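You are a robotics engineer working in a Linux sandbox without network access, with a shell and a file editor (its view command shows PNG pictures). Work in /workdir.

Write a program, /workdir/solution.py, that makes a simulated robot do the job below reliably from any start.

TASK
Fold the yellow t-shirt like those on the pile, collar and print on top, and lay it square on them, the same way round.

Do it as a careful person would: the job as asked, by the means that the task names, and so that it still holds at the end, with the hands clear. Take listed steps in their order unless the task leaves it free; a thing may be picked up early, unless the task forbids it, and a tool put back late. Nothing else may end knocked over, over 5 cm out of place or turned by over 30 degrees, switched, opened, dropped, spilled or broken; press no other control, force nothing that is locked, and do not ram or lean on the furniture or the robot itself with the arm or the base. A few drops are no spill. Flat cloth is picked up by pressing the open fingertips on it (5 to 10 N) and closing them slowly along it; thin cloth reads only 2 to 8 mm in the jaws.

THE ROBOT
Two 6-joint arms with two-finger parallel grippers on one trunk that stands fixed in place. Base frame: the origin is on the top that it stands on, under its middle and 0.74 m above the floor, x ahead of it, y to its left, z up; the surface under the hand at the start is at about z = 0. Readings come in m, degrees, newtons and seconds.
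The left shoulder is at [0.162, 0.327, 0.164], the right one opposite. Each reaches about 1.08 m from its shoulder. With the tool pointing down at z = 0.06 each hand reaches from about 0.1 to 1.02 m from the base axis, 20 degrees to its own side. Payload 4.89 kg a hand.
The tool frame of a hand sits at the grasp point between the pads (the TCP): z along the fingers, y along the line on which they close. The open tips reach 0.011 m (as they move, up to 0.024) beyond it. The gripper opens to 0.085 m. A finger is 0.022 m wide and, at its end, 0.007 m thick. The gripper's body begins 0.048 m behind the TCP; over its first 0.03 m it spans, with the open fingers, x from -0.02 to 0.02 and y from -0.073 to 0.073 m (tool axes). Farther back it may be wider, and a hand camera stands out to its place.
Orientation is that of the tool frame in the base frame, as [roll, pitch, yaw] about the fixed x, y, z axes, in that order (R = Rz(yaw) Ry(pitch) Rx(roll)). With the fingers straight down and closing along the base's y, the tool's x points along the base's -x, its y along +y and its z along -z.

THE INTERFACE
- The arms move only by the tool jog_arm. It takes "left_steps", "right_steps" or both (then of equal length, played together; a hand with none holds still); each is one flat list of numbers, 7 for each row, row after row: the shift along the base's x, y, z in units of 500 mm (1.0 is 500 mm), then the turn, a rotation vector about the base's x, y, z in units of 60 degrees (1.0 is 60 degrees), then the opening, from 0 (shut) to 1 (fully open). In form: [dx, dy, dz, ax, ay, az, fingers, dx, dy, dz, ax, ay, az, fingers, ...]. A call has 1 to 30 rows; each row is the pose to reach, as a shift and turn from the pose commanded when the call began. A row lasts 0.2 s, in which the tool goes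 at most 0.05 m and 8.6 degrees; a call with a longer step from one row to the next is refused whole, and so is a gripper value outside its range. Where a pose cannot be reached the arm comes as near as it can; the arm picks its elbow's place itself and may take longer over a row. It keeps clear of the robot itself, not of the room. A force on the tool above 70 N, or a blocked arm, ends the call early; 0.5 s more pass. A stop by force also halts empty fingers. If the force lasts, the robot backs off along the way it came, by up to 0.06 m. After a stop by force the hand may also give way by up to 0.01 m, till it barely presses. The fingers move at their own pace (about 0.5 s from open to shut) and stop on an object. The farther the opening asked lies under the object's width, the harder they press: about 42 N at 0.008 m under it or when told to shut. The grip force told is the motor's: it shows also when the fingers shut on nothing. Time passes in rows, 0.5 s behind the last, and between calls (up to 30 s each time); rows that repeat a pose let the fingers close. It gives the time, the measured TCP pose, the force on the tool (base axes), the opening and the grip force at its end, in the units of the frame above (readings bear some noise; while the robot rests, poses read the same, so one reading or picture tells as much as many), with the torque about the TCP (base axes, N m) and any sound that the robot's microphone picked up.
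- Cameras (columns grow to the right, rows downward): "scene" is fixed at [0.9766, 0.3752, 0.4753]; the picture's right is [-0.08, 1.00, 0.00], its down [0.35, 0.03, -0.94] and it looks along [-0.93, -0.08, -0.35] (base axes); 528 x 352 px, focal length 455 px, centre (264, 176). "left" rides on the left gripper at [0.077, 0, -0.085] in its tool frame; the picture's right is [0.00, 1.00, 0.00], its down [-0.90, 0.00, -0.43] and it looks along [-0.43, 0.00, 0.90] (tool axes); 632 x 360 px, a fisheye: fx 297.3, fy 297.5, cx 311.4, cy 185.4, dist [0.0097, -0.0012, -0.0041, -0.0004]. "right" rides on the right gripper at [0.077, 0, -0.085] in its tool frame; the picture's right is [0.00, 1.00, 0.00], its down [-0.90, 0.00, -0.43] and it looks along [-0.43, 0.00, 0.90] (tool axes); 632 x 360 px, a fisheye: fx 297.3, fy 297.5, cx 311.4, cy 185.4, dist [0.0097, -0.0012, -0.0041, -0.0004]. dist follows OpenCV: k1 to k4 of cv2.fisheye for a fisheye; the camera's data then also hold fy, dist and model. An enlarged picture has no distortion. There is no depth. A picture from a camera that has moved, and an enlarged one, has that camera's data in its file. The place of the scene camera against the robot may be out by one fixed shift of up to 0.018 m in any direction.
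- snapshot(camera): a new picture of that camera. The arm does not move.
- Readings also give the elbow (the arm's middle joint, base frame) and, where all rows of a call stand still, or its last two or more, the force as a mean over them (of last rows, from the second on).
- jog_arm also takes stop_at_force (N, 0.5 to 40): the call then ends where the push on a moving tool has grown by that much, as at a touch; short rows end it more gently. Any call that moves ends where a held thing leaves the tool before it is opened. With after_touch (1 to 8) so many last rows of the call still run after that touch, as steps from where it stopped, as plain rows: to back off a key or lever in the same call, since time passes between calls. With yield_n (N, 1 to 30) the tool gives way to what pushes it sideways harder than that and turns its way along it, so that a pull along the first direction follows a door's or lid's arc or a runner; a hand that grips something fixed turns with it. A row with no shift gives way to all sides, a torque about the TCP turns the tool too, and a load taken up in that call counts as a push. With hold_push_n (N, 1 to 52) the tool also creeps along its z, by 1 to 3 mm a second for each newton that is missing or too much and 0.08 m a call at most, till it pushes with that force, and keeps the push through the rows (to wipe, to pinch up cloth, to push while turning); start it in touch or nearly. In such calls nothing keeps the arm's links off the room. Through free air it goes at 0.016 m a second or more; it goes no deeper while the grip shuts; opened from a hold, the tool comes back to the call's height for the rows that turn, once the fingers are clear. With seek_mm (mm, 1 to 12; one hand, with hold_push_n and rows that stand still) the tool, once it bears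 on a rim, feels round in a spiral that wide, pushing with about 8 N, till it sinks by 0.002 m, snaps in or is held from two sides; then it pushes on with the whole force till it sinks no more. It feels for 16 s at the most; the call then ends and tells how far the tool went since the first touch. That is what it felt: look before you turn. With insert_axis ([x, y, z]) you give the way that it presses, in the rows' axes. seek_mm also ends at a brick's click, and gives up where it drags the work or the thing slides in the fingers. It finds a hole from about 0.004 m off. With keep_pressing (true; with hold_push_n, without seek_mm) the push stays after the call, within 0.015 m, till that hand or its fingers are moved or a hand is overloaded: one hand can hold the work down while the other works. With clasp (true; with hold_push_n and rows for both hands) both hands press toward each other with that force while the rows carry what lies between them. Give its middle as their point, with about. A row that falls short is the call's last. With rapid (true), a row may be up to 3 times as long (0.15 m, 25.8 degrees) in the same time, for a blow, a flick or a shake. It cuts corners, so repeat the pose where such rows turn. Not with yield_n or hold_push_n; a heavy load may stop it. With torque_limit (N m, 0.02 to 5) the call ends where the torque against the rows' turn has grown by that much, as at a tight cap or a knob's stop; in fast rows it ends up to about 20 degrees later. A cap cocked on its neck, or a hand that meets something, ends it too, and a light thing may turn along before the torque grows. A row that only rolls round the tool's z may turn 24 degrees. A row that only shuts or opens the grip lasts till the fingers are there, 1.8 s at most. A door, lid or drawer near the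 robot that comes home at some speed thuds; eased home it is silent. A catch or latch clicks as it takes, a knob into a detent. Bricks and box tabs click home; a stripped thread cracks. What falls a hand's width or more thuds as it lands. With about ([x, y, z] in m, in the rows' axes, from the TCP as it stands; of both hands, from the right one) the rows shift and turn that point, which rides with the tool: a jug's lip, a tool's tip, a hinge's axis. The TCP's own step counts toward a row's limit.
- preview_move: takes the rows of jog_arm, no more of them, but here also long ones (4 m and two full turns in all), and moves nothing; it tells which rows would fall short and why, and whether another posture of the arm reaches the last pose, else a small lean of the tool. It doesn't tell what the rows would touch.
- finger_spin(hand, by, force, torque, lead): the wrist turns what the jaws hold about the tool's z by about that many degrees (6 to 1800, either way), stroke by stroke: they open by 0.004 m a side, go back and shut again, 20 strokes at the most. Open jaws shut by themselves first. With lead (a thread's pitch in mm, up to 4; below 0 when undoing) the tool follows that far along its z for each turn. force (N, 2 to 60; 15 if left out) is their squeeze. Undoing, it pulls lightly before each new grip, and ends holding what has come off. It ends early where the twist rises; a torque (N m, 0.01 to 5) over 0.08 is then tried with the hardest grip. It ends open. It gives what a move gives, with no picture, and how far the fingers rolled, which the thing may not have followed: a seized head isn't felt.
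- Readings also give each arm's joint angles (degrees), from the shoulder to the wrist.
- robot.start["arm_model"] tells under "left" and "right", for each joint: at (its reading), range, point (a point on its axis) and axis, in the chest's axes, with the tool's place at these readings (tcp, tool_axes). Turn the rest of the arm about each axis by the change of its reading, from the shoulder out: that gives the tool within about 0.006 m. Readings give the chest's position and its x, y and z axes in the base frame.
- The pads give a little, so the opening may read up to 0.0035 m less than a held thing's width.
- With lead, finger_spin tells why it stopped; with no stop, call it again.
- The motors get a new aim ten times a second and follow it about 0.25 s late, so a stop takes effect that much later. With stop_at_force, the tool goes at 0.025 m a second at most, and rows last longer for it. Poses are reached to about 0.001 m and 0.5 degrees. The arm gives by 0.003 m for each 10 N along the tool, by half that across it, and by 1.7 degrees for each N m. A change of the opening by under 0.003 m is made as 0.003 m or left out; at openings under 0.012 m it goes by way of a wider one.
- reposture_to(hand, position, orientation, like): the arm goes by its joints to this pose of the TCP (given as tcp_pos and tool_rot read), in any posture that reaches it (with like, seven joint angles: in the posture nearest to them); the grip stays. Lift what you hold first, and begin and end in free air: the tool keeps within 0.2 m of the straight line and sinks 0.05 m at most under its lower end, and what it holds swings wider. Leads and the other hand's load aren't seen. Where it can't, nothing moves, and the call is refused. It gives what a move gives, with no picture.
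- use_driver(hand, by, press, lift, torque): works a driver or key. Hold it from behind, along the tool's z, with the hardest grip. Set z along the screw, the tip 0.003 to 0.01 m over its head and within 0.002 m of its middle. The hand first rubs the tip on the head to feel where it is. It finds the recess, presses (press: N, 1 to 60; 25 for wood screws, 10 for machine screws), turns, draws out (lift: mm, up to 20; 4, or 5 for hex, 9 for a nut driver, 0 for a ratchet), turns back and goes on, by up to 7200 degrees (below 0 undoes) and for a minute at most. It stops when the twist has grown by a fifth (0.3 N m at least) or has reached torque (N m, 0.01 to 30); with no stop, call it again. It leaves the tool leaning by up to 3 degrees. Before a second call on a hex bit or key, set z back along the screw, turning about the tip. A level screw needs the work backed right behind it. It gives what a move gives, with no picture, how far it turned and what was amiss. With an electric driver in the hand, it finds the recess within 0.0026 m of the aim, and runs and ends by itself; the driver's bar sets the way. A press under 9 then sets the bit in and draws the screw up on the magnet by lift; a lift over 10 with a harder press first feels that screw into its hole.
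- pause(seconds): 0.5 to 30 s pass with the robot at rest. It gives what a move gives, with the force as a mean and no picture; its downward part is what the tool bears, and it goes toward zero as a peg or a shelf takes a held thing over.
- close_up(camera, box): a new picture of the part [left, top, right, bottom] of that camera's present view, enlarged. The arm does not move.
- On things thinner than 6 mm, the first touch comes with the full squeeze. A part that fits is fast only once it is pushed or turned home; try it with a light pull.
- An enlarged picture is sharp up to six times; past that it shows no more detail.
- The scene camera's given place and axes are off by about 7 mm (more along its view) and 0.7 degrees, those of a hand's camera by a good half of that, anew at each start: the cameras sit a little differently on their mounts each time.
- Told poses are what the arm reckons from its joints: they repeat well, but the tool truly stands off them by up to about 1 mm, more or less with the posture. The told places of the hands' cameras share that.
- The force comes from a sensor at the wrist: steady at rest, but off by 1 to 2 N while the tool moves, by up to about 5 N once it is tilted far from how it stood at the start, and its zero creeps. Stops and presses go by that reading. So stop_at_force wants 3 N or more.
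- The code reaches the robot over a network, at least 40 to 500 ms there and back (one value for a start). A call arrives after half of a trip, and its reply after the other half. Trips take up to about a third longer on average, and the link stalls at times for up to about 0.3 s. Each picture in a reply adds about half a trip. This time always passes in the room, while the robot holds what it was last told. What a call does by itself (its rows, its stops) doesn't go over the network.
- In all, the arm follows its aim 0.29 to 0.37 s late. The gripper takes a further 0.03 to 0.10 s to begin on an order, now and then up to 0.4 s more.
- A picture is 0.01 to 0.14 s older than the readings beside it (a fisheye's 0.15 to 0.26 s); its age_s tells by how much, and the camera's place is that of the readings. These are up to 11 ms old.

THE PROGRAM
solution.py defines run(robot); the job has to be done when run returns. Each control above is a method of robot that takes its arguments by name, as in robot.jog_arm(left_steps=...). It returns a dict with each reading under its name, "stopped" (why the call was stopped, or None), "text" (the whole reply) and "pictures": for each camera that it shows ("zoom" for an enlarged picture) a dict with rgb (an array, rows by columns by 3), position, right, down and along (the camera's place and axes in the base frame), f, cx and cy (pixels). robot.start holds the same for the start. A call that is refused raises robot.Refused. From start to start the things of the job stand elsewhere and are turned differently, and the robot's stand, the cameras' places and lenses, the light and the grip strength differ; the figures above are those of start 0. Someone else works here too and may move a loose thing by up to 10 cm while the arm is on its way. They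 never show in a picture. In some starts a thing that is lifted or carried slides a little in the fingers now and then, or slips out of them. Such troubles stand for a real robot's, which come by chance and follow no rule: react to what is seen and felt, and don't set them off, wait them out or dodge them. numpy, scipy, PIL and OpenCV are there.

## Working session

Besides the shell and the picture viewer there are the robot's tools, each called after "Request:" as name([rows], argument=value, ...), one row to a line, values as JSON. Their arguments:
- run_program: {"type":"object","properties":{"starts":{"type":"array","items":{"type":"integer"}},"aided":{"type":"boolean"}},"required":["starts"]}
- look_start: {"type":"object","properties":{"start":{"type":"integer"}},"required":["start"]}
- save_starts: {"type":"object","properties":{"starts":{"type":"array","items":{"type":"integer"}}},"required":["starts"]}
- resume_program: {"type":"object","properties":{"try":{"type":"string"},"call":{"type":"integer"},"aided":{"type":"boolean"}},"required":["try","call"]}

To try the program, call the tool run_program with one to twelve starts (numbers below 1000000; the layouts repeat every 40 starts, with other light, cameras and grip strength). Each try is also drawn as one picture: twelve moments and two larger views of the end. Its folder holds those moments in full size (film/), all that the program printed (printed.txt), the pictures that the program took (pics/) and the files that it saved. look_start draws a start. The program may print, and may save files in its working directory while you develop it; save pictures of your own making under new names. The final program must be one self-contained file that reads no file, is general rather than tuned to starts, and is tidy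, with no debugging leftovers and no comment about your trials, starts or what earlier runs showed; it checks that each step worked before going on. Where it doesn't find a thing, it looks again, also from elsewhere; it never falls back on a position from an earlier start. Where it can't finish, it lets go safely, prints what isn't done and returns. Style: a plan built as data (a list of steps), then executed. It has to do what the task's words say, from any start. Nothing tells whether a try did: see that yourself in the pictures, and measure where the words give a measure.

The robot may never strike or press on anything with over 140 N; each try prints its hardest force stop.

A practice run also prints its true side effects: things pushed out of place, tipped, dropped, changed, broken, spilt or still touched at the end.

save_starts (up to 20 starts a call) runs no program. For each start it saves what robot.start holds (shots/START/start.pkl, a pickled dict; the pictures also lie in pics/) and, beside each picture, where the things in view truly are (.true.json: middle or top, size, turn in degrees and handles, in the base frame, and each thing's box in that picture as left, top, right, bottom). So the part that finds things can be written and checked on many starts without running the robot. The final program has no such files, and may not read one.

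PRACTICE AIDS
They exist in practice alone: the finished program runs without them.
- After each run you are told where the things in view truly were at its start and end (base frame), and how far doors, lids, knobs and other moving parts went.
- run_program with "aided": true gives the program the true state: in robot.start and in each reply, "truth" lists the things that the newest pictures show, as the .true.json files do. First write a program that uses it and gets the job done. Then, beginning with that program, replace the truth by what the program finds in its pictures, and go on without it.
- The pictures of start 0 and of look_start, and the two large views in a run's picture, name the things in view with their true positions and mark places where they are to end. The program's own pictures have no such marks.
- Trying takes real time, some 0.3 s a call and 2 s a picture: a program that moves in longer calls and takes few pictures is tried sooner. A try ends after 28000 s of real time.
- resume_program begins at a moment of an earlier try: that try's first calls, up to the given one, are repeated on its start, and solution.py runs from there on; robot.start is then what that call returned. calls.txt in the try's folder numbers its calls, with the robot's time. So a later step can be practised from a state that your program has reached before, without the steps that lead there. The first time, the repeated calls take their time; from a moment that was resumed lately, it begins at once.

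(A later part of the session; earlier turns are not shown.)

```bash
cd /workdir/dev; cat job.py
```

```text
from site_ import *

# ---------------------------------------------------------------- the job
WIDE_GRID = Grid((0.3, 0), np.array([0.65, 0.95]), 0.0025)
SURVEY = np.array([[[0.40, 0.27, 0.58, 0, -20, 0, 1], [0.40, -0.27, 0.58, 0, -20, 0, 1]],
                   [[0.36, 0.33, 0.52, 50, -20, 0, 1], [0.36, -0.33, 0.52, -50, -20, 0, 1]],
                   [[0.38, 0.20, 0.46, -50, -20, 0, 1], [0.38, -0.20, 0.46, 50, -20, 0, 1]]], float)
PINCH_MARKS, RELEASE_MARKS = 10, 6


def fringe(places, margin):
    """Places on the rim of what the given ones span, and a margin beyond."""
    ways = heading(np.arange(0, 360, 20.0))
    return places[(ways @ places.T).argmax(-1)] + margin * ways


class Grasp:
    """Two places on the cloth's rim by which to lift it, the ways that the rim faces there, and how far apart the
    hands may draw them. Where the shirt's sides are known, the first place is on its left as seen from behind."""

    def __init__(self, edges, facings, widest, face_up=False):
        order = [1, 0] if face_up else [0, 1]
        self.edges, self.facings, self.widest = np.array(edges)[order], np.array(facings, float)[order], widest


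def hem_grasp(hem, face_up):
    if hem.width < 0.29:
        return Grasp(hem.corners, hem.facings, 0.31, face_up)
    edges = hem.corners + np.outer((1, -1), 0.018 * unit(hem.corners[1] - hem.corners[0]))
    return Grasp(edges, [hem.frame.angle + 180] * 2, 0.288, face_up)


def shoulder_grasp(cloth, frame, face_up):
    facings, local = frame.angle + np.array([30, -30]), frame.local(cloth.outline)
    upper = cloth.outline[(local[:, X] > 0.25) & (abs(local[:, Y]) > 0.125)]
    return Grasp(upper[(heading(facings) @ upper.T).argmax(-1)], facings, 0.52, face_up)


def wide_grasps(cloth, random):
    """Pairs of places on the outline, corners and far-apart ones first."""
    outline, facings = cloth.outline, cloth.facings()
    index, pointing = cloth.corners()
    facings[index] = pointing
    picks = np.union1d(index, np.arange(0, len(outline), 20))
    bonus = 0.04 * np.isin(picks, index) + random.uniform(0, 0.01, len(picks))
    apart = norm(outline[picks, None] - outline[picks])
    merit = np.triu(np.minimum(apart, 0.4) + bonus[:, None] + bonus) * (apart > 0.1) * (apart < 0.5)
    for _ in range(20):
        pair = picks[list(np.unravel_index(merit.argmax(), merit.shape))]
        yield Grasp(outline[pair], facings[pair], 0.52)
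        merit -= 0.02 * np.add.outer(*[norm(outline[picks] - outline[k]) < 0.05 for k in pair], dtype=float)


def hanging(mark, turns, span):
    """A held mark with its grips the span apart and given one facing, and the hands' half turns to go with it."""
    held, middle = mark.copy(), mark[:, :2].mean(0)
    held[:, :2] = middle + unit(mark[:, :2] - middle) * span / 2
    held[:, FACING] = mark[0, FACING]
    return held, np.array(turns) + mark[:, FACING] - mark[0, FACING]


class Job:
    def __init__(self, robot):
        self.robot, self.arms = robot, Arms(robot)
        self.random = np.random.default_rng(0)
        self.mounts = np.zeros((2, 6))
        self.table = Box((0, 0), 0, (2, 2))
        self.pile = self.site = self.cloth = self.expected = self.shirt = None

    # -------------------------------------------------------- looking
    def go(self, frame, then):
        self.arms.trail = [self.arms.frame.copy()]
        self.arms.move(route(self.arms.frame, frame, self.table) + list(then), 0.11)

    def snapshot(self, hand):
        return Picture(self.robot.snapshot(camera=HANDS[hand])["pictures"][HANDS[hand]], hand)

    def note_pile(self, picture):
        pile = find_pile(picture.from_above(self.mounts, WIDE_GRID, PILE_TOP), WIDE_GRID, self.table, self.pile)
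        self.pile = pile or self.pile
        return pile is not None

    def cloth_in(self, picture, grid, height=0.006):
        camera = picture.camera(self.mounts)[0]
        over_pile = camera[:2] + (grid.points - camera[:2]) * (camera[2] - PILE_TOP) / (camera[2] - height)
        hidden = np.minimum(self.pile.outside(grid.points), self.pile.outside(over_pile)) < 0.012
        return find_cloth(picture.from_above(self.mounts, grid, height), grid, self.table, hidden)

    def survey(self):
        pictures = []
        for frame in SURVEY:
            self.go(frame, [frame] * 3)
            pictures += [self.snapshot(hand) for hand in (0, 1)]
        images = [picture.from_above(self.mounts, WIDE_GRID) for picture in pictures]
        table = find_table(images, WIDE_GRID)
        if table is None:
            raise Setback("the table's rim was not found")
        self.mounts = find_mounts(pictures, images, WIDE_GRID, table)
        self.table = find_table([p.from_above(self.mounts, WIDE_GRID) for p in pictures], WIDE_GRID) or table
        if not any(self.note_pile(picture) for picture in pictures):
            raise Setback("the pile was not found")
        cloths = [cloth for cloth in (self.cloth_in(picture, WIDE_GRID) for picture in pictures[:2]) if cloth]
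        if not cloths:
            raise Setback("the loose shirt was not found")
        self.expected = max(cloths, key=lambda cloth: cloth.area).outline
        dev.log('survey', self.table.centre, self.table.angle, self.pile.centre, self.pile.angle)  # DEV

    def look_from_above(self, places):
        """Takes a hand's camera over the places and returns its picture."""
        hand, frame = viewpoint(places, self.arms.frame, self.table)
        self.go(frame, [frame] * 3)
        return self.snapshot(hand)

    def enlarge(self, picture, places, height=0.0):
        pixels = picture.pixels(self.mounts, places, height)
        size = picture.data["rgb"].shape[1::-1]
        box = [*np.clip(pixels.min(0), 0, size), *np.clip(pixels.max(0), 0, size)]
        reply = self.robot.close_up(camera=HANDS[picture.hand], box=[int(v) for v in box])
        dev.truth(reply)  # DEV
        return Picture(reply["pictures"]["zoom"], picture.hand)

    def look(self, height=0.006):
        """Finds the loose shirt anew, where it is expected or else wherever it shows, and the pile with it."""
        places = fringe(self.expected, 0.03)
        for _ in range(3):
            picture = self.look_from_above(places)
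            self.note_pile(picture)
            cloth = self.cloth_in(picture, WIDE_GRID)
            if cloth is None:
                self.survey()
                places = fringe(self.expected, 0.03)
                continue
            places = fringe(cloth.outline, 0.015)
            if hidden_share(self.arms.frame, picture.hand, places) == 0:
                break
            places = fringe(cloth.outline, 0.05)
        low, high = places.min(0), places.max(0)
        grid = Grid((low + high) / 2, (high - low) / 2 + 0.06, 0.001)
        self.cloth = self.cloth_in(self.enlarge(picture, fringe(places, 0.04)), grid, height)
        if self.cloth is None:
            raise Setback("the loose shirt was not found")
        self.expected = self.cloth.outline
        dev.cloth(self)  # DEV
        return self.cloth

    def look_at_pile(self):
        places = fringe(self.pile.place(PILE_HALF * [(1, 1), (1, -1), (-1, 1), (-1, -1)]), 0.05)
        picture = self.enlarge(self.look_from_above(places), places, PILE_TOP)
        return picture

    # -------------------------------------------------------- handling
    def holding(self):
        return all(0.0006 < self.arms.read(h, "gripper_width") < 0.03 for h in (0, 1))

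    def pinch(self, way):
        """Does the first marks of a stroke, which pinch the cloth, and shuts anew any grip that is slack."""
        self.go(way.frames[0], way.frames[[1, 1]])
        self.arms.resync()
        self.arms.move(way.frames[2:PINCH_MARKS])
        for _ in range(3):
            slack = [h for h in (0, 1) if self.arms.read(h, "grip_force") < 12]
            if slack:
                shut, eased = self.arms.frame.copy(), self.arms.frame.copy()
                eased[slack, GRIP] = 0.005 / JAW_SPAN
                self.arms.move([eased, shut, shut])
        self.arms.trail = list(way.frames[[0, 1, 2, 2, 3, PINCH_MARKS - 1]])
        if not self.holding():
            raise Blocked("a pinch took no cloth")

    def carry(self, frames, step=0.048):
        self.arms.move(frames, step)
        if not self.holding():
            raise Blocked("a grip lost the cloth")

    def finish(self, frames, step=0.048):
        """Does the rest of a stroke, which ends by letting go."""
        self.carry(frames[:-RELEASE_MARKS], step)
        retreat = frames[-RELEASE_MARKS - 4:-RELEASE_MARKS].copy()
        retreat[..., GRIP] = frames[-1, :, GRIP]
        self.arms.trail = list(retreat)
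        self.arms.move(frames[-RELEASE_MARKS:])

    def take_back(self):
        """Goes back along the stroke that failed, and lets go where it began."""
        trail = self.arms.trail[::-1]
        self.arms.play(rows_through([self.arms.frame, *trail], 0.048))

    def stretch(self, widest):
        """Draws the hands apart till the cloth between them is taut; returns by how much they are then to part."""
        start, goal = self.arms.frame.copy(), self.arms.frame.copy()
        goal[:, Y] += SIDE / 2 * max(widest, 0.002)
        taut = not self.arms.play(rows_through([start, goal], 0.005), stop_at_force=3.5)
        if not self.holding():
            raise Blocked("a grip lost the cloth")
        return SIDE @ (self.arms.frame - start)[:, Y] - 0.012 * taut

    # -------------------------------------------------------- spreading the shirt out
    def way_to_lift(self, grasp, aim_for, worst):
        """How to pinch the places of a grasp and hold them up, so that a lay costing less than worst can follow."""
        if self.table.outside(grasp.edges).max() > 0.005 or self.pile.outside(grasp.edges).min() < 0.022:
            return None
        span = min(norm(grasp.edges[0] - grasp.edges[1]) + 0.05, grasp.widest)
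        marks, aim, options, found = pinch_marks(grasp.edges, grasp.facings, 0.028), aim_for(span), [], []
        for hands in EITHER_ORDER:
            stroke = np.array(marks + lift_marks(marks[-1], hands, self.site.middle))
            for _, turns in choices(stroke, [hands]):
                rough = rough_cost(stroke[[0, 2, -5, -4, -3, -2, -1]], hands, turns, self.table)
                if rough < 7:
                    held, held_turns = hanging(stroke[-1], turns, span)
                    cost = min(option[2] for option in self.site.lay_options(held, hands, held_turns, aim))
                    options += [(rough + cost, stroke, hands, turns)] if cost < worst else []
        for rough, stroke, hands, turns in sorted(options, key=lambda option: option[0]):
            if any(cost < rough + 1 for cost, _ in found):
                break
            way = Way(stroke, hands, turns, self.table)
            held, held_turns = hanging(stroke[-1], turns, span)
            lay = way.clear and self.site.lay(held, hands, held_turns, aim)
            if lay:
                found.append((lay[2] + way.cost, way))
        return min(found, key=lambda option: option[0])[1] if found else None

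    def spread(self, grasp, way, aim_for):
        """Lifts the cloth by a grasp, pulls it taut and lays it out; returns the aim and the last mark held."""
        self.pinch(way)
        self.carry(way.frames[PINCH_MARKS:])
        span = norm(way.marks[-1, 0, :2] - way.marks[-1, 1, :2])
        span += self.stretch(grasp.widest - span)
        (held, turns), aim = hanging(way.marks[-1], way.turns, span), aim_for(span)
        found = self.site.lay(held, way.hands, turns, aim)
        if found is None:
            raise Blocked("there is no room to lay the shirt out")
        lay, place, cost = found
        dev.log('lay', aim.name, way.hands, 'span', span, place.centre, wrap(place.angle), 'flip', lay.marks[-1, 0, LEAN] > 0, 'cost', cost, 'pick', way.cost, 'way', lay.cost)  # DEV
        self.carry([*lay.frames[:4], lay.frames[3]])
        self.expected = place.place(np.concatenate([aim.profile, aim.profile * (1, -1)]))
        self.finish(lay.frames[4:])
        return aim, lay.marks[-RELEASE_MARKS - 1]

    def moves(self, hems, face_up, untwisted, shirt, leeway):
        """What may be done next to the cloth, the best first: a grasp, the aim for a span, the worst cost allowed."""
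        if shirt and not untwisted:
            yield shoulder_grasp(self.cloth, shirt, face_up), lambda span: aim_to_untwist(span, face_up), np.inf
        for hem in hems[:2]:
            grasp = hem_grasp(hem, face_up)
            if hem.likeness > 0.6 and untwisted:
                yield grasp, lambda span: aim_to_fold(face_up), self.site.least_cost + leeway
                yield grasp, lambda span: aim_to_turn(face_up), np.inf
            elif hem.likeness > 0.6:
                yield grasp, lambda span: aim_to_open(), np.inf
        for grasp in wide_grasps(self.cloth, self.random):
            yield grasp, aim_to_unravel, np.inf

    def flatten(self):
        """Lifts and lays the shirt till it lies flat on its face, untwisted, where it can be folded."""
        last, left_at, face_up, untwisted, leeway = None, None, False, False, 3.0
        for attempt in range(14):
            if self.site is None or norm(self.pile.centre - self.site.pile.centre) > 0.015:
                self.site = Site(self.table, self.pile)
                dev.log('site', self.site.best.centre, self.site.best.angle, self.site.least_cost)  # DEV
            cloth = self.look()
            prints = find_prints(cloth.image, cloth.grid, cloth.mask)
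            hems, shirt = find_hems(cloth, prints, left_at), None
            face_up = bool(prints) or face_up and last in ("untwist", "turn")
            dev.log('hems', [(round(h.fit, 2), round(h.likeness, 2), round(h.width, 3)) for h in hems[:2]], face_up)  # DEV
            if last in ("open", "fold") and hems and hems[0].fit > 0.78:
                shirt = centre_line(cloth, hems[0])
            if last == "fold":
                untwisted = shirt and hems[0].fit > 0.9 - 0.008 * max(attempt - 7, 0) and hems[0].width > 0.29
                if untwisted and not face_up and len(self.site.folding_ways(shirt.centre, shirt.angle)) == 4:
                    self.shirt = shirt
                    return
            untwisted = untwisted or last == "open" and shirt and attempt > 6
            for grasp, aim_for, worst in self.moves(hems, face_up, untwisted, shirt, leeway):
                way = self.way_to_lift(grasp, aim_for, worst)
                if way:
                    break
            else:
                raise Setback("the hands cannot get at the shirt")
            dev.show(cloth, grasp.edges)  # DEV
            try:
                aim, held = self.spread(grasp, way, aim_for)
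            except Blocked as error:
                dev.log('BLOCKED', error)  # DEV
                self.take_back()
                last, left_at, untwisted = None, None, False
                continue
            last, left_at = aim.name, held[:, :2] if aim.name in ("open", "turn", "fold") else None
            face_up ^= bool(held[0, LEAN] > 0)
            untwisted = last == "untwist" or untwisted and last != "unravel"
            leeway += 2 * (last == "turn")
        raise Setback("the shirt does not lie flat")

    # -------------------------------------------------------- folding
    def do(self, stroke, step=0.03):
        """Does a whole stroke, from its pinch to its release."""
        way = best_way(stroke, self.table)
        if way is None:
            raise Setback("the hands cannot get to where they are needed")
        dev.log('fold', way.cost, way.room, way.hands)  # DEV
        dev.show(self.cloth, stroke[3, :, :2])  # DEV
        self.pinch(way)
        self.finish(way.frames[PINCH_MARKS:], step)

    def fold(self, marks):
        self.do(placed(marks, self.shirt.centre[None], np.array([self.shirt.angle]))[0])

    def fold_side(self, side):
        hem_end = self.cloth.reach(self.shirt, X, side * 0.135)[0][0]
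        levels = np.append(hem_end + 0.028, np.arange(0.29, 0.34, 0.005))
        widths = side * self.cloth.reach(self.shirt, Y, levels)[side > 0]
        picks = [0, 1 + widths[1:].argmax()]
        edges = np.stack([levels[picks], side * widths[picks]], -1)
        self.fold(side_fold_marks(edges))
        self.look(0.008)
        dev.log('side', *self.cloth.reach(self.shirt, Y, np.arange(0.03, 0.4, 0.05)))  # DEV

    def fold_in_half(self):
        middle = np.mean(self.cloth.reach(self.shirt, Y, (0.04, 0.06)))
        sides = middle + np.array([-0.07, 0.07])
        ends = self.cloth.reach(self.shirt, X, sides)[0]
        top = self.shirt.local(self.cloth.outline)[:, X].max()
        self.fold(half_fold_marks(np.stack([ends, sides], -1), top))
        self.look(0.015)
        dev.log('half', *self.cloth.reach(self.shirt, X, np.linspace(-0.08, 0.08, 5)), *self.cloth.reach(self.shirt, Y, np.arange(0.22, 0.4, 0.04)))  # DEV

    def stack(self):
        cloth = self.cloth
        picture = self.look_at_pile()
        self.note_pile(picture)
        dev.pile(self, picture, PILE_TOP)  # DEV
        low, high = cloth.reach(self.shirt, Y, (0.24, 0.27, 0.3))
        sides = np.mean([low, high]) + np.array([-0.07, 0.07])
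        ends = cloth.reach(self.shirt, X, sides)[0]
        self.do(carry_strokes(np.stack([ends, sides], -1), self.shirt.centre[None], np.array([self.shirt.angle]), self.pile)[0])
        dev.pile(self, self.look_at_pile(), 0.06)  # DEV
```

```bash
cd /workdir/dev; cat vision.py; cat shirt.py
```

```text
import cv2
from scipy import ndimage
from scipy.optimize import least_squares, minimize
from stroke import *

# ---------------------------------------------------------------- pictures
CAMERA_IN_TOOL = np.array([0.077, 0.0, -0.085])
# The blue, purple, green and red dot of the print: place (toward the collar, to its left) and tint against the cloth.
PRINT_DOTS = 0.0215 * heading(np.array([30.0, -30.0, 90.0, -90.0]))
PRINT_TINTS = unit(np.array([[-0.46, 0.87], [0.22, 0.92], [-0.65, -0.38], [0.62, 0.08]]))
PRINT_BEHIND_MIDDLE = 0.020
PILE_HALF = np.array([0.112, 0.091])
PILE_TOP = 0.038


class Grid:
    """A raster on the table: columns run along x, rows along y."""

    def __init__(self, centre, half, step):
        self.step, self.origin = step, np.asarray(centre, float) - half
        columns, rows = np.ceil(2 * np.broadcast_to(half, 2) / step).astype(int)
        self.points = self.place(np.stack(np.meshgrid(np.arange(columns), np.arange(rows)), -1))

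    def place(self, pixels):
        return self.origin + self.step * np.asarray(pixels, float)

    def sample(self, image, places):
        column, row = np.moveaxis((places - self.origin) / self.step, -1, 0)
        return ndimage.map_coordinates(np.asarray(image, np.float32), [row, column], order=1, mode="nearest")


class Picture:
    def __init__(self, data, hand):
        self.data, self.hand = data, hand
        self.told_axes = np.stack([data["right"], data["down"], data["along"]], -1)

    def camera(self, mounts):
        """The camera's place and axes, given the shift and turn of each camera on its mount."""
        shift, turn = mounts[self.hand].reshape(2, 3)
        return self.data["position"] + self.told_axes @ shift, self.told_axes @ Rotation.from_rotvec(turn).as_matrix()

    def pixels(self, mounts, places, height):
        position, axes = self.camera(mounts)
        x, y, z = np.moveaxis((places - position[:2]) @ axes[:2] + (height - position[2]) * axes[2], -1, 0)
        scale = 1 / np.maximum(z, 1e-6)
        if self.data.get("model") == "fisheye":
            off_axis = np.hypot(x, y) + 1e-9
            angle = np.minimum(np.arctan2(off_axis, z), 1.4)
            scale = angle * np.polyval([*self.data["dist"][::-1], 1], angle ** 2) / off_axis
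        return np.stack([self.data["cx"] + self.data["f"] * x * scale,
                         self.data["cy"] + self.data.get("fy", self.data["f"]) * y * scale], -1)

    def from_above(self, mounts, grid, height=0.0):
        """The picture drawn on the grid, as if all that it shows lay at this height; black where it shows nothing."""
        pixels = np.clip(self.pixels(mounts, grid.points, height), -9, 9999).astype(np.float32)
        return cv2.remap(self.data["rgb"], pixels, None, cv2.INTER_LINEAR).astype(np.float32)


def blur(image, sigma):
    return cv2.GaussianBlur(np.asarray(image, np.float32), (0, 0), sigma)


def disc(radius):
    return cv2.getStructuringElement(cv2.MORPH_ELLIPSE, (2 * radius + 1,) * 2)


def yellowness(image):
    return (0.4 * image[..., 0] + 0.6 * image[..., 1] - image[..., 2]) * (image[..., 0] > 0.8 * image[..., 1])


def balanced(image, where):
    """The image with its colours relative to that of the bare table, which fills much of the given part."""
    colours = image[where & (image.min(-1) > 10)][::7]
    colours = colours[colours[:, 2] > 0.55 * np.percentile(colours[:, 2], 85)]
    warmth = colours[:, 1] / colours[:, 2]
    return image / np.median(colours[abs(warmth / np.percentile(warmth, 30) - 1) < 0.04], 0)


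def find_table(images, grid):
    """The table top as a box, from the teal line round its rim; None where too little of that line shows."""
    line = 0
    for image in images:
        image = balanced(image, norm(grid.points - (0.22, 0)) < 0.25) + 0.1
        teal = np.minimum(image[..., 1], 1.1 * image[..., 2]) / image[..., 0]
        ridge = cv2.morphologyEx(blur(teal, 0.7), cv2.MORPH_TOPHAT, disc(4))
        line = line + ((ridge > 0.1) & (teal > 1.1) & (image[..., 1] > 0.5))
    places, weights = grid.points[line > 0], np.minimum(line[line > 0], 3) / 3
    edges = np.arange(0.04, 1.3, 0.004)
    angles = np.arange(0, 90, 0.5)[:, None] + [0, 90, 180, 270]
    votes = np.array([np.histogram(places @ way, edges, weights=weights)[0] for way in heading(angles.ravel())])
    votes = ndimage.gaussian_filter1d(votes, 1, axis=-1).reshape(*angles.shape, -1)
    votes = (votes - ndimage.median_filter(votes, (1, 1, 21))) * grid.step
    best = votes.max(-1).sum(-1).argmax()
    seen = votes[best].max(-1) > 0.1
    if seen.sum() < 2:
        return None
    far = np.where(seen, edges[votes[best].argmax(-1)] + 0.002, np.where(heading(angles[best])[:, 0] < 0.3, 0.6, 0.4))
    middle = (far[:2] - far[2:]) / 2 @ heading(angles[best, :2])
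    return Box(middle, angles[best, 0], (far[:2] + far[2:]) / 2)


def find_mounts(pictures, images, grid, table):
    """Each hand camera's true seat on its mount, from where the table's marks show in different pictures."""
    layers, pairs = [], []
    top = table.outside(grid.points) < -0.01
    for image in images:
        image = balanced(image, top)
        grey = blur(image.mean(-1), 0.7) + 0.05
        plain = top & (yellowness(blur(image, 2)) < 0.12) & (abs(np.log(blur(grey, 4))) < 0.45)
        plain = cv2.erode(plain.astype(np.uint8), disc(12))
        layers.append((np.clip(128 + 400 * (grey / blur(grey, 5) - 1), 0, 255).astype(np.uint8), plain))
    for i, j in zip(*np.triu_indices(len(images), 1)):
        marks = cv2.goodFeaturesToTrack(layers[i][0], 60, 0.03, 10, mask=layers[i][1] & layers[j][1])
        if marks is not None:
            there, found, _ = cv2.calcOpticalFlowPyrLK(layers[i][0], layers[j][0], marks, None, maxLevel=2)
            back = cv2.calcOpticalFlowPyrLK(layers[j][0], layers[i][0], there, None, maxLevel=2)[0]
            good = (found > 0) & (norm(back - marks) < 0.3) & (norm(there - marks) * grid.step < 0.03)
            pairs.append(((i, grid.place(marks[good])), (j, grid.place(there[good]))))

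    def corrected(mounts, index, places):
        picture = pictures[index]
        rays = (np.pad(places, ((0, 0), (0, 1))) - picture.data["position"]) @ picture.told_axes
        position, axes = picture.camera(mounts)
        rays = rays @ axes.T
        return position[:2] - rays[:, :2] * position[2] / rays[:, 2:]

    def misfit(values):
        mounts = values.reshape(2, 6) * np.repeat([0.004, 0.007], 3)
        return np.concatenate([values / 2] + [(corrected(mounts, *a) - corrected(mounts, *b)).ravel() / 0.001
                                              for a, b in pairs])
    values = least_squares(misfit, np.zeros(12), loss="soft_l1").x
    fit = least_squares(misfit, values, loss="cauchy")
    find_mounts.info = (len(fit.fun) // 2, np.median(abs(misfit(np.zeros(12)))), np.median(abs(fit.fun)))
    return fit.x.reshape(2, 6) * np.repeat([0.004, 0.007], 3)


def tints(image, grid):
    """How much each spot stands out from its surroundings in the tint of each dot of the print."""
    logs = np.log(image + 0.1)
    chroma = np.stack([logs[..., 0] - logs[..., 1], logs[..., 2] - logs[..., 1]], -1)
    return np.moveaxis((blur(chroma, 0.003 / grid.step) - blur(chroma, 0.016 / grid.step)) @ PRINT_TINTS.T, -1, 0)


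def find_prints(image, grid, where):
    """The prints that show, each as the box that a folded shirt with this print would fill."""
    maps = tints(image, grid)

    def strengths(centre, angle):
        dots = centre[..., None, :] + PRINT_DOTS @ np.stack([heading(angle), heading(angle + 90)], -2)
        return np.stack([grid.sample(maps[k], np.atleast_2d(dots[..., k, :])) for k in range(4)], -1)

    blue = maps[0] * where
    peaks = (blue == ndimage.maximum_filter(blue, int(0.03 / grid.step))) & (blue > 0.1)
    angles, found = np.arange(0, 360, 10.0), []
    for spot in grid.points[peaks][np.argsort(-blue[peaks])[:25]]:
        centres = spot - 0.0215 * heading(angles + 30)
        weakest = strengths(centres, angles).min(-1)
        if weakest.max() > 0.04:
            start = np.append(centres[weakest.argmax()] * 1000, angles[weakest.argmax()])
            fit = minimize(lambda v: -strengths(v[:2] / 1000, v[2]).sum(), start, method="Nelder-Mead",
                           options={"initial_simplex": start + 3 * np.eye(4, 3), "xatol": 0.1}).x
            if strengths(fit[:2] / 1000, fit[2]).min() > 0.06:
                found.append(Box(fit[:2] / 1000 + PRINT_BEHIND_MIDDLE * heading(fit[2]), wrap(fit[2]), PILE_HALF))
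    return found


def cloth_mask(image, grid, table):
    """Where yellow cloth shows, its print included; past the table's rim it must stand out from the floor."""
    image, outside = blur(image, 0.8), table.outside(grid.points)
    yellow = yellowness(image)
    sure = (outside < 0) & (yellow > 0.15)
    if not sure.any():
        return sure
    level, light = np.median(yellow[sure]), np.median(image[sure, 1])
    mask = (yellow > max(0.42 * level, 0.1)) & ((outside < 0) | (outside < 0.1) & (image[..., 1] > 0.65 * light))
    mask = cv2.morphologyEx(mask.astype(np.uint8), cv2.MORPH_OPEN, disc(max(round(0.003 / grid.step), 1)))
    return ndimage.binary_fill_holes(mask)


def find_pile(image, grid, table, last_seen):
    """The top shirt of the pile: a print in the midst of a patch of cloth of a folded shirt's size."""
    image = balanced(image, table.outside(grid.points) < 0)
    cloth, best, best_fit = cloth_mask(image, grid, table), None, 0.5
    for box in find_prints(image, grid, cloth):
        outside = box.outside(grid.points)
        filled, ringed = cloth[outside < -0.02].mean(), cloth[abs(outside - 0.03) < 0.01].mean()
        near = last_seen is None or norm(box.centre - last_seen.centre) < 0.13 and abs(wrap(box.angle - last_seen.angle)) < 35
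        if near and filled > 0.95 and 1 - ringed > best_fit:
            best, best_fit = box, 1 - ringed
    return best


class Cloth:
    """The loose shirt as seen from above: its mask, and its outline in even steps, counter-clockwise."""
    STEP = 0.002

    def __init__(self, image, grid, mask):
        self.image, self.grid, self.mask = image, grid, mask
        self.area, self.centre = mask.sum() * grid.step ** 2, grid.points[mask].mean(0)
        rim = max(cv2.findContours(mask.astype(np.uint8), cv2.RETR_EXTERNAL, cv2.CHAIN_APPROX_NONE)[0], key=len)
        rim = rim if cv2.contourArea(rim, oriented=True) > 0 else rim[::-1]
        rim = ndimage.gaussian_filter1d(grid.place(rim[:, 0]), 2, axis=0, mode="wrap")
        run = np.cumsum(norm(rim - np.roll(rim, 1, 0)))
        even = np.arange(0, run[-1], self.STEP)
        self.outline = np.stack([np.interp(even, run, rim[:, k], period=run[-1]) for k in (0, 1)], -1)

    def corners(self):
        """The outline's convex corners: their indices, and the bearings in which they point."""
        ahead, behind = (unit(np.roll(self.outline, n, 0) - self.outline) for n in (-15, 15))
        turn = wrap(bearing(ahead) - bearing(-behind))
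        index = np.flatnonzero((turn == ndimage.maximum_filter1d(turn, 25, mode="wrap")) & (turn > 30))
        return index, bearing(-behind[index]) + turn[index] / 2 - 90

    def facings(self):
        """The bearing in which the outline faces outward at each of its places."""
        return bearing(np.roll(self.outline, -10, 0) - np.roll(self.outline, 10, 0)) - 90

    def reach(self, frame, axis, levels):
        """The lowest and the highest coordinate of the cloth along an axis of the frame, at levels of the other."""
        local = frame.local(self.outline)
        near = abs(local[:, 1 - axis] - np.reshape(levels, (-1, 1))) < 0.003
        return np.where(near, local[:, axis], np.inf).min(-1), np.where(near, local[:, axis], -np.inf).max(-1)


def find_cloth(image, grid, table, hidden):
    """The largest patch of yellow cloth on the table, apart from the hidden places; None if there is none."""
    outside = table.outside(grid.points)
    image = balanced(image, outside < 0)
    labels, count = ndimage.label(cloth_mask(image, grid, table) & ~hidden)
    sizes = np.bincount(labels[outside < 0], minlength=count + 2)[1:]
    return Cloth(image, grid, labels == sizes.argmax() + 1) if sizes.max() * grid.step ** 2 > 0.008 else None


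def hidden_share(frames, hand, places):
    """The share of places on the table that a hand's camera cannot see in each frame."""
    axes, tcp = tool_axes(frames[..., hand, :]), frames[..., hand, None, :3]
    camera = tcp + (axes @ CAMERA_IN_TOOL)[..., None, :]
    targets = np.pad(places, ((0, 0), (0, 1)))
    x, y, z = np.moveaxis((targets - camera) @ axes, -1, 0)
    down, along = -0.9 * x - 0.43 * z, -0.43 * x + 0.9 * z
    off_axis = np.hypot(y, down)
    column, row = np.degrees(np.arctan2(off_axis, along)) / off_axis * np.array([abs(y), down])
    hidden = (column > 55) | (abs(row) > 33) | (row > 8 - np.maximum(column - 30, 0) / 3) & (column > 15)
    a, b, _ = arm_links(frames)
    for h, links in ((hand, slice(0, 5)), (1 - hand, slice(0, 11))):
        gaps = segment_gaps(camera, targets, a[..., h, links, :], b[..., h, links, :])
        hidden |= (gaps < LINK_RADIUS[links] + 0.01).any(-1)
    return hidden.mean(-1)


def viewpoint(places, now, table):
    """The hand and the frame from which to look at places on the table: all in sight, and from right above."""
    middle, best = (places.min(0) + places.max(0)) / 2, []
    for hand in (0, 1):
        azimuth, frames, slants = bearing(middle - BASES[hand, :2]), [], []
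        for back, turn, height, (reach, swing) in product((0, 0.08, 0.16, 0.26, -0.1), range(-90, 91, 30), (0.52, 0.45),
                                                          ((0.3, 40), (0.3, 85), (0.36, 0))):
            frame, yaw = PARKED.copy(), azimuth + turn
            swing *= SIDE[1 - hand]
            frame[1 - hand, [X, Y, YAW]] = [*BASES[1 - hand, :2] + reach * heading(swing), swing]
            pitch = -20 + 90 * back * np.cos(np.radians(turn))
            frame[hand] = [*middle - back * heading(azimuth) + 0.1 * heading(yaw), height, yaw, pitch, 0, 1]
            frames.append(frame)
            slants.append(abs(back) + 0.52 - height)
        frames = np.array(frames)
        effort = norm(frames[..., :3] - now[:, :3]).max(-1) + abs(frames[..., YAW] - now[:, YAW]).max(-1) / 165
        cost = 20 * hidden_share(frames, hand, places) + 6 * np.array(slants) + 0.5 * effort
        cost += 0.3 * crowding(frames, table).sum(-1) + 10 * (clearance(frames) < 0.008)
        best.append((cost.min(), hand, frames[cost.argmin()]))
    return min(best, key=lambda option: option[0])[1:]
from vision import *

# ---------------------------------------------------------------- the shirt's shape
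# Half the width of the flat shirt, by distance from its hem.
PROFILE = np.array([(0, 0.159), (0.08, 0.159), (0.16, 0.159), (0.23, 0.162), (0.26, 0.186), (0.3, 0.197),
                    (0.34, 0.182), (0.38, 0.133), (0.425, 0.05)])
SHIRT_LENGTH, PRINT_FROM_HEM = 0.425, 0.305
PATTERN_GRID = Grid((0.2, 0), np.array([0.4, 0.36]), 0.008)
PATTERN = (abs(PATTERN_GRID.points[..., Y]) < np.interp(PATTERN_GRID.points[..., X], *PROFILE.T, left=-1, right=-1))


class Hem:
    """Two corners of the outline taken for the hem, and how well the cloth then fits a flat shirt."""

    def __init__(self, cloth, corners, facings, prints, left_at):
        self.corners, self.facings = corners, facings
        self.width = norm(corners[1] - corners[0])
        self.frame = Box(corners.mean(0), bearing(corners[1] - corners[0]) + 90, (0, 0))
        self.fit = self.likeness = 0.0
        for shear in np.arange(-0.3, 0.31, 0.06):
            local = PATTERN_GRID.points + PATTERN_GRID.points[..., :1] * (0, shear)
            wrong = abs(cloth.grid.sample(cloth.mask, self.frame.place(local)) - PATTERN)
            weights = np.clip(1.6 - abs(local[..., X]) / 0.25, 0.3, None)
            self.fit = max(self.fit, 1 - wrong.sum() / PATTERN.sum() - 0.2 * abs(shear))
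            self.likeness = max(self.likeness, 1 - (wrong * weights).sum() / weights[PATTERN].sum() - 0.2 * abs(shear))
        self.likeness -= abs(self.width - 2 * PROFILE[0, 1])
        for box in prints:
            off = norm(self.frame.local(box.centre) - (PRINT_FROM_HEM, 0)) + abs(wrap(box.angle - self.frame.angle)) / 400
            self.likeness += max(0.25 - 1.3 * off, -0.25)
        if left_at is not None:
            off = norm(corners[:, None] - left_at).min(0).mean()
            self.likeness += np.interp(off, (0.04, 0.1), (0.5, 0))


def find_hems(cloth, prints, left_at):
    """Every pair of corners that could be the hem, the likeliest first; left_at: where the hands last let it go."""
    index, facings = cloth.corners()
    corners, hems = cloth.outline[index], []
    for i, j in product(range(len(index)), repeat=2):
        chord, arc = norm(corners[j] - corners[i]), (index[j] - index[i]) % len(cloth.outline) * cloth.STEP
        if 0.17 < chord < 0.36 and arc < 1.35 * chord:
            hems.append(Hem(cloth, corners[[i, j]], facings[[i, j]], prints, left_at))
    return sorted(hems, key=lambda hem: -hem.likeness)


def centre_line(cloth, hem):
    """The frame from the middle of the hem toward the middle of the collar."""
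    frame = hem.frame
    for _ in range(2):
        local = frame.local(cloth.grid.points[cloth.mask])
        neck = local[local[:, X] > local[:, X].max() - 0.025]
        collar = frame.place([local[:, X].max(), np.percentile(neck[:, Y], (3, 97)).mean()])
        frame = Box(frame.centre, bearing(collar - frame.centre), (0, 0))
    return frame
```

```bash
cd /workdir/dev; cat fake.py fakeall.sh dev.py driver_full.py layouts.py logs.sh sheet.py ed.py; cat ../solution.py | head -30; ls ../runs | tail -30
```

```text
# offline kinematic dry run of the whole job with a made-up shirt
import pickle,time,sys,os,io,contextlib
import job as J
from layouts import *
class A:
    def __init__(s,tb): s.frame=SURVEY[-1].copy(); s.worst=1; s.t=0; s.trail=[]; s.tb=tb; s.over=0
    def move(s,fr,step=0.048,**k):
        r=rows_through([s.frame,*fr],step); s.worst=min(s.worst,clearance(r).min()); s.over=max(s.over,overreach(*arm_links(r)[:2],s.tb).max()); s.frame=r[-1]; s.t+=len(r)*0.2+0.7
    def play(s,r,**k):
        s.frame=r[min(len(r)-1,5)]; return len(r)<6
    def resync(s): pass
    def read(s,h,n): return 0.003 if 'width' in n else 30
dev.show=lambda *a:None; dev.pile=lambda *a:None
G=Grid((0.3,0),np.array([0.6,0.7]),0.002)
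def full(p): p=np.array(p); return np.concatenate([p,p[::-1]*(1,-1)])
SH=np.array([(0,0.159),(0.23,0.162),(0.26,0.186),(0.3,0.21),(0.34,0.182),(0.38,0.133),(0.425,0.05)])
class F(Job):
    def __init__(s,tb,pile,seed):
        s.arms=A(tb); s.random=np.random.default_rng(0); s.r=np.random.default_rng(seed); s.table,s.pile=tb,pile; s.site=Site(tb,pile); s.steps=[]; s.lays=[]
        s.state(Box(s.site.middle-(0.1,0),0,(0,0)),np.array([(-0.03,0.02),(0.05,0.11),(0.15,0.1),(0.2,-0.02),(0.18,-0.12),(0.05,-0.08)]),False)
    def state(s,fr,poly,up): s.fr,s.poly,s.up=fr,poly,up
    def look(s,h=0):
        m=np.zeros(G.points.shape[:2],np.uint8); cv2.fillPoly(m,[np.rint((s.fr.place(s.poly)-G.origin)/G.step).astype(np.int32)],1)
        s.cloth=Cloth(None,G,m>0); J.find_prints=lambda *a:[Box(s.fr.place((0.305,0)),s.fr.angle,PILE_HALF)] if s.up else []
        s.go(*(lambda f:(f,[f]))(viewpoint(fringe(s.cloth.outline,0.03),s.arms.frame,s.table)[1])); return s.cloth
    def look_at_pile(s): return None
    def note_pile(s,p): return True
    def spread(s,g,w,a):
        aim,held=Job.spread(s,g,w,a); c=held[:,:2].mean(0); flip=held[0,LEAN]>0; ang=held[0,FACING]-(0 if flip else 180); s.steps.append(aim.name[:3]+'F'*int(flip)+f'{wrap(ang):.0f}')
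        s.lays.append(s.expected); ang+=s.r.normal()*3; up=s.up^flip
        if aim.name=='unravel':
            a2=ang+s.r.choice([0,180])+s.r.uniform(-45,45); s.state(Box(c+0.19*heading(ang)-0.19*heading(a2),a2,(0,0)),full(SH*(0.9,0.9)),bool(s.r.random()<0.5))
        elif aim.name=='untwist': s.state(Box(c+0.34*heading(ang),ang+180,(0,0)),full(SH*(0.85,1)),up)
        else: s.state(Box(c-0.01*heading(ang),ang,(0,0)),full(SH*(0.7 if aim.name=='turn' else 1,1)),up)
        return aim,held
    def fold(s,marks):
        Job.fold(s,marks); p=s.poly.copy(); facing=marks[0][0,FACING]
        if facing==180: p[:,0]=p[:,0].clip(0.205)
        else: p[:,1]=np.sign(facing)*np.minimum(np.sign(facing)*p[:,1],0.094)
        s.poly=p
if __name__=='__main__':
    seed=int(sys.argv[1]); ims=[]
    for k,(tb,pile) in layouts().items():
        if sys.argv[2:] and str(k) not in sys.argv[2:]: continue
        t=time.time(); log=[]; dev.log=lambda *a:log.append(a); res='ok'
        try: j=F(tb,pile,seed+k); ts=time.time()-t
        except Setback as e: print(k,e); continue
        try: j.flatten(); j.fold_side(1); j.fold_side(-1); j.fold_in_half(); j.stack()
        except Setback as e: res=str(e)
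        print(k,res,' '.join(j.steps),f'least {j.site.least_cost:.1f} room {j.arms.worst:.3f} over {j.arms.over:.3f} t {j.arms.t:.0f} cpu {ts:.0f}/{time.time()-t:.0f}','lay',[round(float(a[a.index("cost") +1]),1) for a in [[x if isinstance(x,(str,float)) else 0 for x in a] for a in log if a[0]=='lay']],'fold',[round(float(a[1]),1) for a in log if a[0] in('fold','stack')],*[a for a in log if a[0]=='BLOCKED'],flush=True)
        im,px=canvas(k,tb,pile,170)
        for i,e in enumerate(j.lays): n=len(e)//2; cv2.polylines(im,[px(np.concatenate([e[:n],e[n:][::-1]]))],True,[(200,200,0),(0,160,0),(200,0,200),(255,0,0)][i%4] if i<len(j.lays)-1 else (0,0,255),1)
        cv2.imwrite(f'/tmp/f{k:02d}.png',im)
#!/bin/bash
cd /workdir/dev; s=$1; shift; L=(${@:-1 2 3 4 5 6 7 8 9 10 11 12 13 14 15 16 17 18 19 20 21 22 23 24 25 26 27 28 30 31 32 33 34 35 36 37 38}); A=(); B=()
for i in ${!L[@]}; do if ((i%2)); then A+=(${L[i]}); else B+=(${L[i]}); fi; done
rm -f /tmp/f??.png; export OMP_NUM_THREADS=1 OPENBLAS_NUM_THREADS=1
python3 fake.py $s ${A[@]} > /tmp/fa.txt 2>&1 & python3 fake.py $s ${B[@]} > /tmp/fb.txt 2>&1; wait; sort -n /tmp/fa.txt /tmp/fb.txt
python3 -c "
from layouts import *
sheet([cv2.imread(f) for f in sorted(glob.glob('/tmp/f??.png'))],7)"
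import os,sys,pickle,cv2,numpy as np,time
np.set_printoptions(precision=3,suppress=True,linewidth=200)
N=0; T=None; PILE=None
def start():
    sys.stdout=open('log.txt','w',buffering=1)
    return int(os.getcwd().split('start')[-1].split('_')[0])
def log(*a): print(*[np.round(x,3) if isinstance(x,(float,np.floating)) else x for x in a],flush=True)
def truth(r):
    global T; T=None
    for t in r.get('truth',[]):
        if 'own_corners' in t: T=t
def draw(c,marks=()):
    im=np.clip(c.image*105,0,255).astype(np.uint8); px=lambda p:tuple(((np.array(p[:2])-c.grid.origin)/c.grid.step).astype(int).tolist())
    for p,col in marks: cv2.circle(im,px(p),7,col,2)
    return np.ascontiguousarray(im.transpose(1,0,2)[::-1,::-1,::-1])
def cloth(job):
    global N; c=job.cloth; N+=1
    pickle.dump(dict(image=c.image.astype(np.float16),origin=c.grid.origin,step=c.grid.step,mask=c.mask,T=T,table=(job.table.centre,job.table.angle,job.table.half),pile=(job.pile.centre,job.pile.angle)),open(f'c{N:02d}.pkl','wb'))
    log('LOOK',N,'t',job.arms.reply['time_s'],'area',c.area,'pile',job.pile.centre,job.pile.angle,T and (T['own_corners'][:2],T['lies_open'],T['top_z']))
    show(c)
def show(c,pts=()):
    m=[(p,(255,0,0)) for p in pts]
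    if T: m+=[(p,(0,80,255)) for p in T['own_corners'][:2]]+[(T['neck'],(0,255,0))]
    im=draw(c,m); S=640; h,w=im.shape[:2]; out=np.zeros((max(S,h),max(S,w),3),np.uint8); a,b=(out.shape[0]-h)//2,(out.shape[1]-w)//2; out[a:a+h,b:b+w]=im
    a,b=(out.shape[0]-S)//2,(out.shape[1]-S)//2; cv2.imwrite(f'c{N:02d}.jpg',out[a:a+S,b:b+S])
def pile(job,picture,h):
    global N; N+=1
    from vision import Grid,balanced,PILE_HALF
    g=Grid((0,0),0.16,0.0005); loc=g.points.copy(); g.points=job.pile.place(loc); im=picture.from_above(job.mounts,g,h)
    im=np.clip(balanced(im,np.ones(im.shape[:2],bool))*105,0,255).astype(np.uint8)
    pickle.dump(dict(data=picture.data,hand=picture.hand,mounts=job.mounts,T=T,pile=(job.pile.centre,job.pile.angle),table=(job.table.centre,job.table.angle,job.table.half)),open(f'p{N:02d}.pkl','wb'))
    a=((0.16-np.array([0.1145,0.0945]))/0.0005).astype(int); cv2.rectangle(im,tuple(a.tolist()),tuple((640-a).tolist()),(255,0,0),1)
    cv2.imwrite(f'c{N:02d}.jpg',np.ascontiguousarray(im.transpose(1,0,2)[::-1,::-1,::-1])); log('PILE',N,job.pile.centre,job.pile.angle,T and {k:v for k,v in T.items() if k in('size','centre','yaw','top_z','lies_open')})
import sys,os,traceback; sys.path.insert(0,'/workdir/dev')
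from job import *
def run(robot):
    k=dev.start(); SHOULDER[0]=(30,55,85)[k%3]; DRAG[0]=(0.09,0.15)[(k//40)%2]
    try:
        j=Job(robot); j.survey(); j.flatten(); j.fold_side(1); j.fold_side(-1); j.fold_in_half(); j.stack()
    except Exception: traceback.print_exc(file=sys.stdout)
import glob,pickle,re
from job import *
def collect():
    L={}
    for f in sorted(glob.glob('/workdir/runs/02[2-9]_*/c01.pkl')):
        k=int(f.split('start')[1].split('/')[0])%40; d=pickle.load(open(f,'rb')); L[k]=(d['table'],d['pile'])
    for f in sorted(glob.glob('/workdir/runs/021_*/cal.pkl')):
        k=int(f.split('start')[1].split('/')[0])%40
        if k in L: continue
        M,tb=pickle.load(open(f,'rb')); P,T=pickle.load(open(f.replace('cal','survey'),'rb'))
        for i,p in enumerate(P):
            pile=find_pile(Picture(p,i%2).from_above(M,WIDE_GRID,PILE_TOP),WIDE_GRID,tb,None)
            if pile: L[k]=((tb.centre,tb.angle,tb.half),(pile.centre,pile.angle)); break
    pickle.dump(L,open('/workdir/dev/layouts.pkl','wb'))
def layouts():
    L=pickle.load(open('/workdir/dev/layouts.pkl','rb')); return {k:(Box(*L[k][0]),Box(*L[k][1],PILE_HALF)) for k in sorted(L)}
def canvas(k,tb,pile,S=200):
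    im=np.full((int(S*1.15),int(S*1.6),3),255,np.uint8); px=lambda p:np.stack([(0.8-np.array(p)[...,1])*S,(0.9-np.array(p)[...,0])*S],-1).astype(np.int32)
    C=np.array([(1,1),(1,-1),(-1,-1),(-1,1)])
    cv2.fillPoly(im,[px(tb.place(C*tb.half))],(215,215,215)); cv2.fillPoly(im,[px(pile.place(C*pile.half))],(0,200,230))
    cv2.circle(im,tuple(px(pile.place((0.09,0))).tolist()),3,(0,0,0),-1)
    for b,r in ((BASES[0,:2],0.075),(BASES[1,:2],0.075),((0,0),0.05)): cv2.circle(im,tuple(px(b).tolist()),int(r*S),(120,60,0),-1)
    cv2.putText(im,str(k),(3,14),0,0.5,(0,0,0),1); im[0]=0; im[:,0]=0; return im,px
def sheet(ims,n):
    ims=ims+[ims[0]*0]*(-len(ims)%n); cv2.imwrite('/workdir/dev/v.png',np.vstack([np.hstack(ims[i:i+n]) for i in range(0,len(ims),n)]))
if __name__=='__main__':
    collect(); sheet([canvas(k,*v,170)[0] for k,v in layouts().items()],7)
#!/bin/bash
# compact logs of a run: logs.sh RUN [starts...]
r=$1; shift; for k in ${@:-$(ls -d /workdir/runs/${r}_* | sed 's/.*start//')}; do echo "== $k: $(grep -v '^  \[' /workdir/runs/${r}_start$k/log.txt | sed 's/np.float64//g' | awk '/^LOOK/{printf " |%s ", $2; next} /^hems/{gsub(/[()]/,"");printf "%s%s%s %s ", $2,$3,$4,($NF=="True"?"up":""); next} /^span/{printf "s%s ", $2; next} /^lay/{sub(/.*\] /,"");printf "lay%d%s c%.1f ",$1,($3=="True"?"F":""),$5; next} /^pick/{printf "%s ",$2; next} /^side|^half|^fold |^  File|^    |^Trace|^survey/{next} {printf "%s; ",$0}')"; done
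import sys,glob,cv2,numpy as np
run=sys.argv[1]; w=int(sys.argv[2]); ks=sys.argv[3:]
rows=[]
for k in ks:
    fs=sorted(glob.glob(f'/workdir/runs/{run}_start{k}/c[0-9][0-9].jpg')); ims=[cv2.resize(cv2.imread(f),(w,w),interpolation=cv2.INTER_AREA) for f in fs]
    for i,im in enumerate(ims): cv2.putText(im,f'{k}:{i+1}',(3,14),0,0.5,(255,255,255),1)
    rows.append(ims)
n=min(max(map(len,rows)),1920//w); out=[]
for r in rows:
    for i in range(0,max(len(r),1),n): out.append(np.hstack(r[i:i+n]+[np.zeros((w,w,3),np.uint8)]*(n-len(r[i:i+n]))))
cv2.imwrite('/workdir/dev/v.png',np.vstack(out))
def sub(f,a,b):
    s=open('/workdir/dev/'+f).read(); assert s.count(a)>=1,(f,a); open('/workdir/dev/'+f,'w').write(s.replace(a,b,1))
def between(f,a,b,new):
    s=open('/workdir/dev/'+f).read(); i=s.index(a); j=s.index(b,i) if b else len(s); open('/workdir/dev/'+f,'w').write(s[:i]+new+s[j:])
import sys,os,traceback,pickle; sys.path.insert(0,'/workdir/dev')
from job import *
V={'A':(0.026,0.02,0.013,0.007,0,0),'B':(0.026,0.02,0.013,0.007,0.001,0.001),'C':(0.026,0.02,0.013,0.001,0.001),'D':(0.026,0.02,0.013,0.009,0.005,0,0)}
FIX={'a':(0.001,0.001),'b':(0.005,0,0),'c':(0.0085,0.005,0)}
def run(robot):
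    k=dev.start(); Arms.trace=lambda s:None
    try:
        j=Job(robot); j.survey(); j.look(); a=j.arms; n=0
        rd=lambda:' '.join(f"{a.read(h,'gripper_width')*1000:.1f}/{a.read(h,'grip_force'):.0f}" for h in (0,1))+f" t{a.reply['time_s']}"
        for i,g in enumerate(j.wide_grasps()):
            if i%3: continue
            marks=pinch_marks(g.edges,g.facings,0.028); way=best_way([marks])
            if way.room<0.004 or j.pile.outside(g.edges).min()<0.03: continue
            v='ABCD'[(n+k)%4]; j.go(way.frames[0],way.frames[[1,1]]); a.resync(); t=rd()
            inner=g.edges-heading(g.facings)*0.028
            ms=marks[:4]+[mark(inner+heading(g.facings)*gap/2,0.0005,g.facings,0,gap,24) for gap in V[v]]
            w=Way(np.array(ms),way.hands,way.turns); a.move(w.frames[2:]); print('V',v,rd(),'from',t)
            if min(a.read(h,'grip_force') for h in (0,1))<15:
                f='abc'[(n+k//4)%3]; fr=np.repeat(a.frame[None],len(FIX[f]),0); fr[:,:,GRIP]=np.array(FIX[f])[:,None]/JAW_SPAN; a.move(fr); print('F',v,f,rd())
            a.move(w.frames[[3,1,0]]); n+=1
            if n==6: break
    except Exception: traceback.print_exc(file=sys.stdout)
023_start48
023_start49
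023_start50
023_start51
023_start92
023_start93
023_start94
023_start95
023_start96
023_start97
024_start18
024_start20
024_start26
024_start27
024_start31
024_start32
024_start33
024_start34
024_start35
024_start36
024_start37
024_start38
025_start41
025_start43
025_start44
025_start45
025_start46
025_start48
025_start50
025_start51
```

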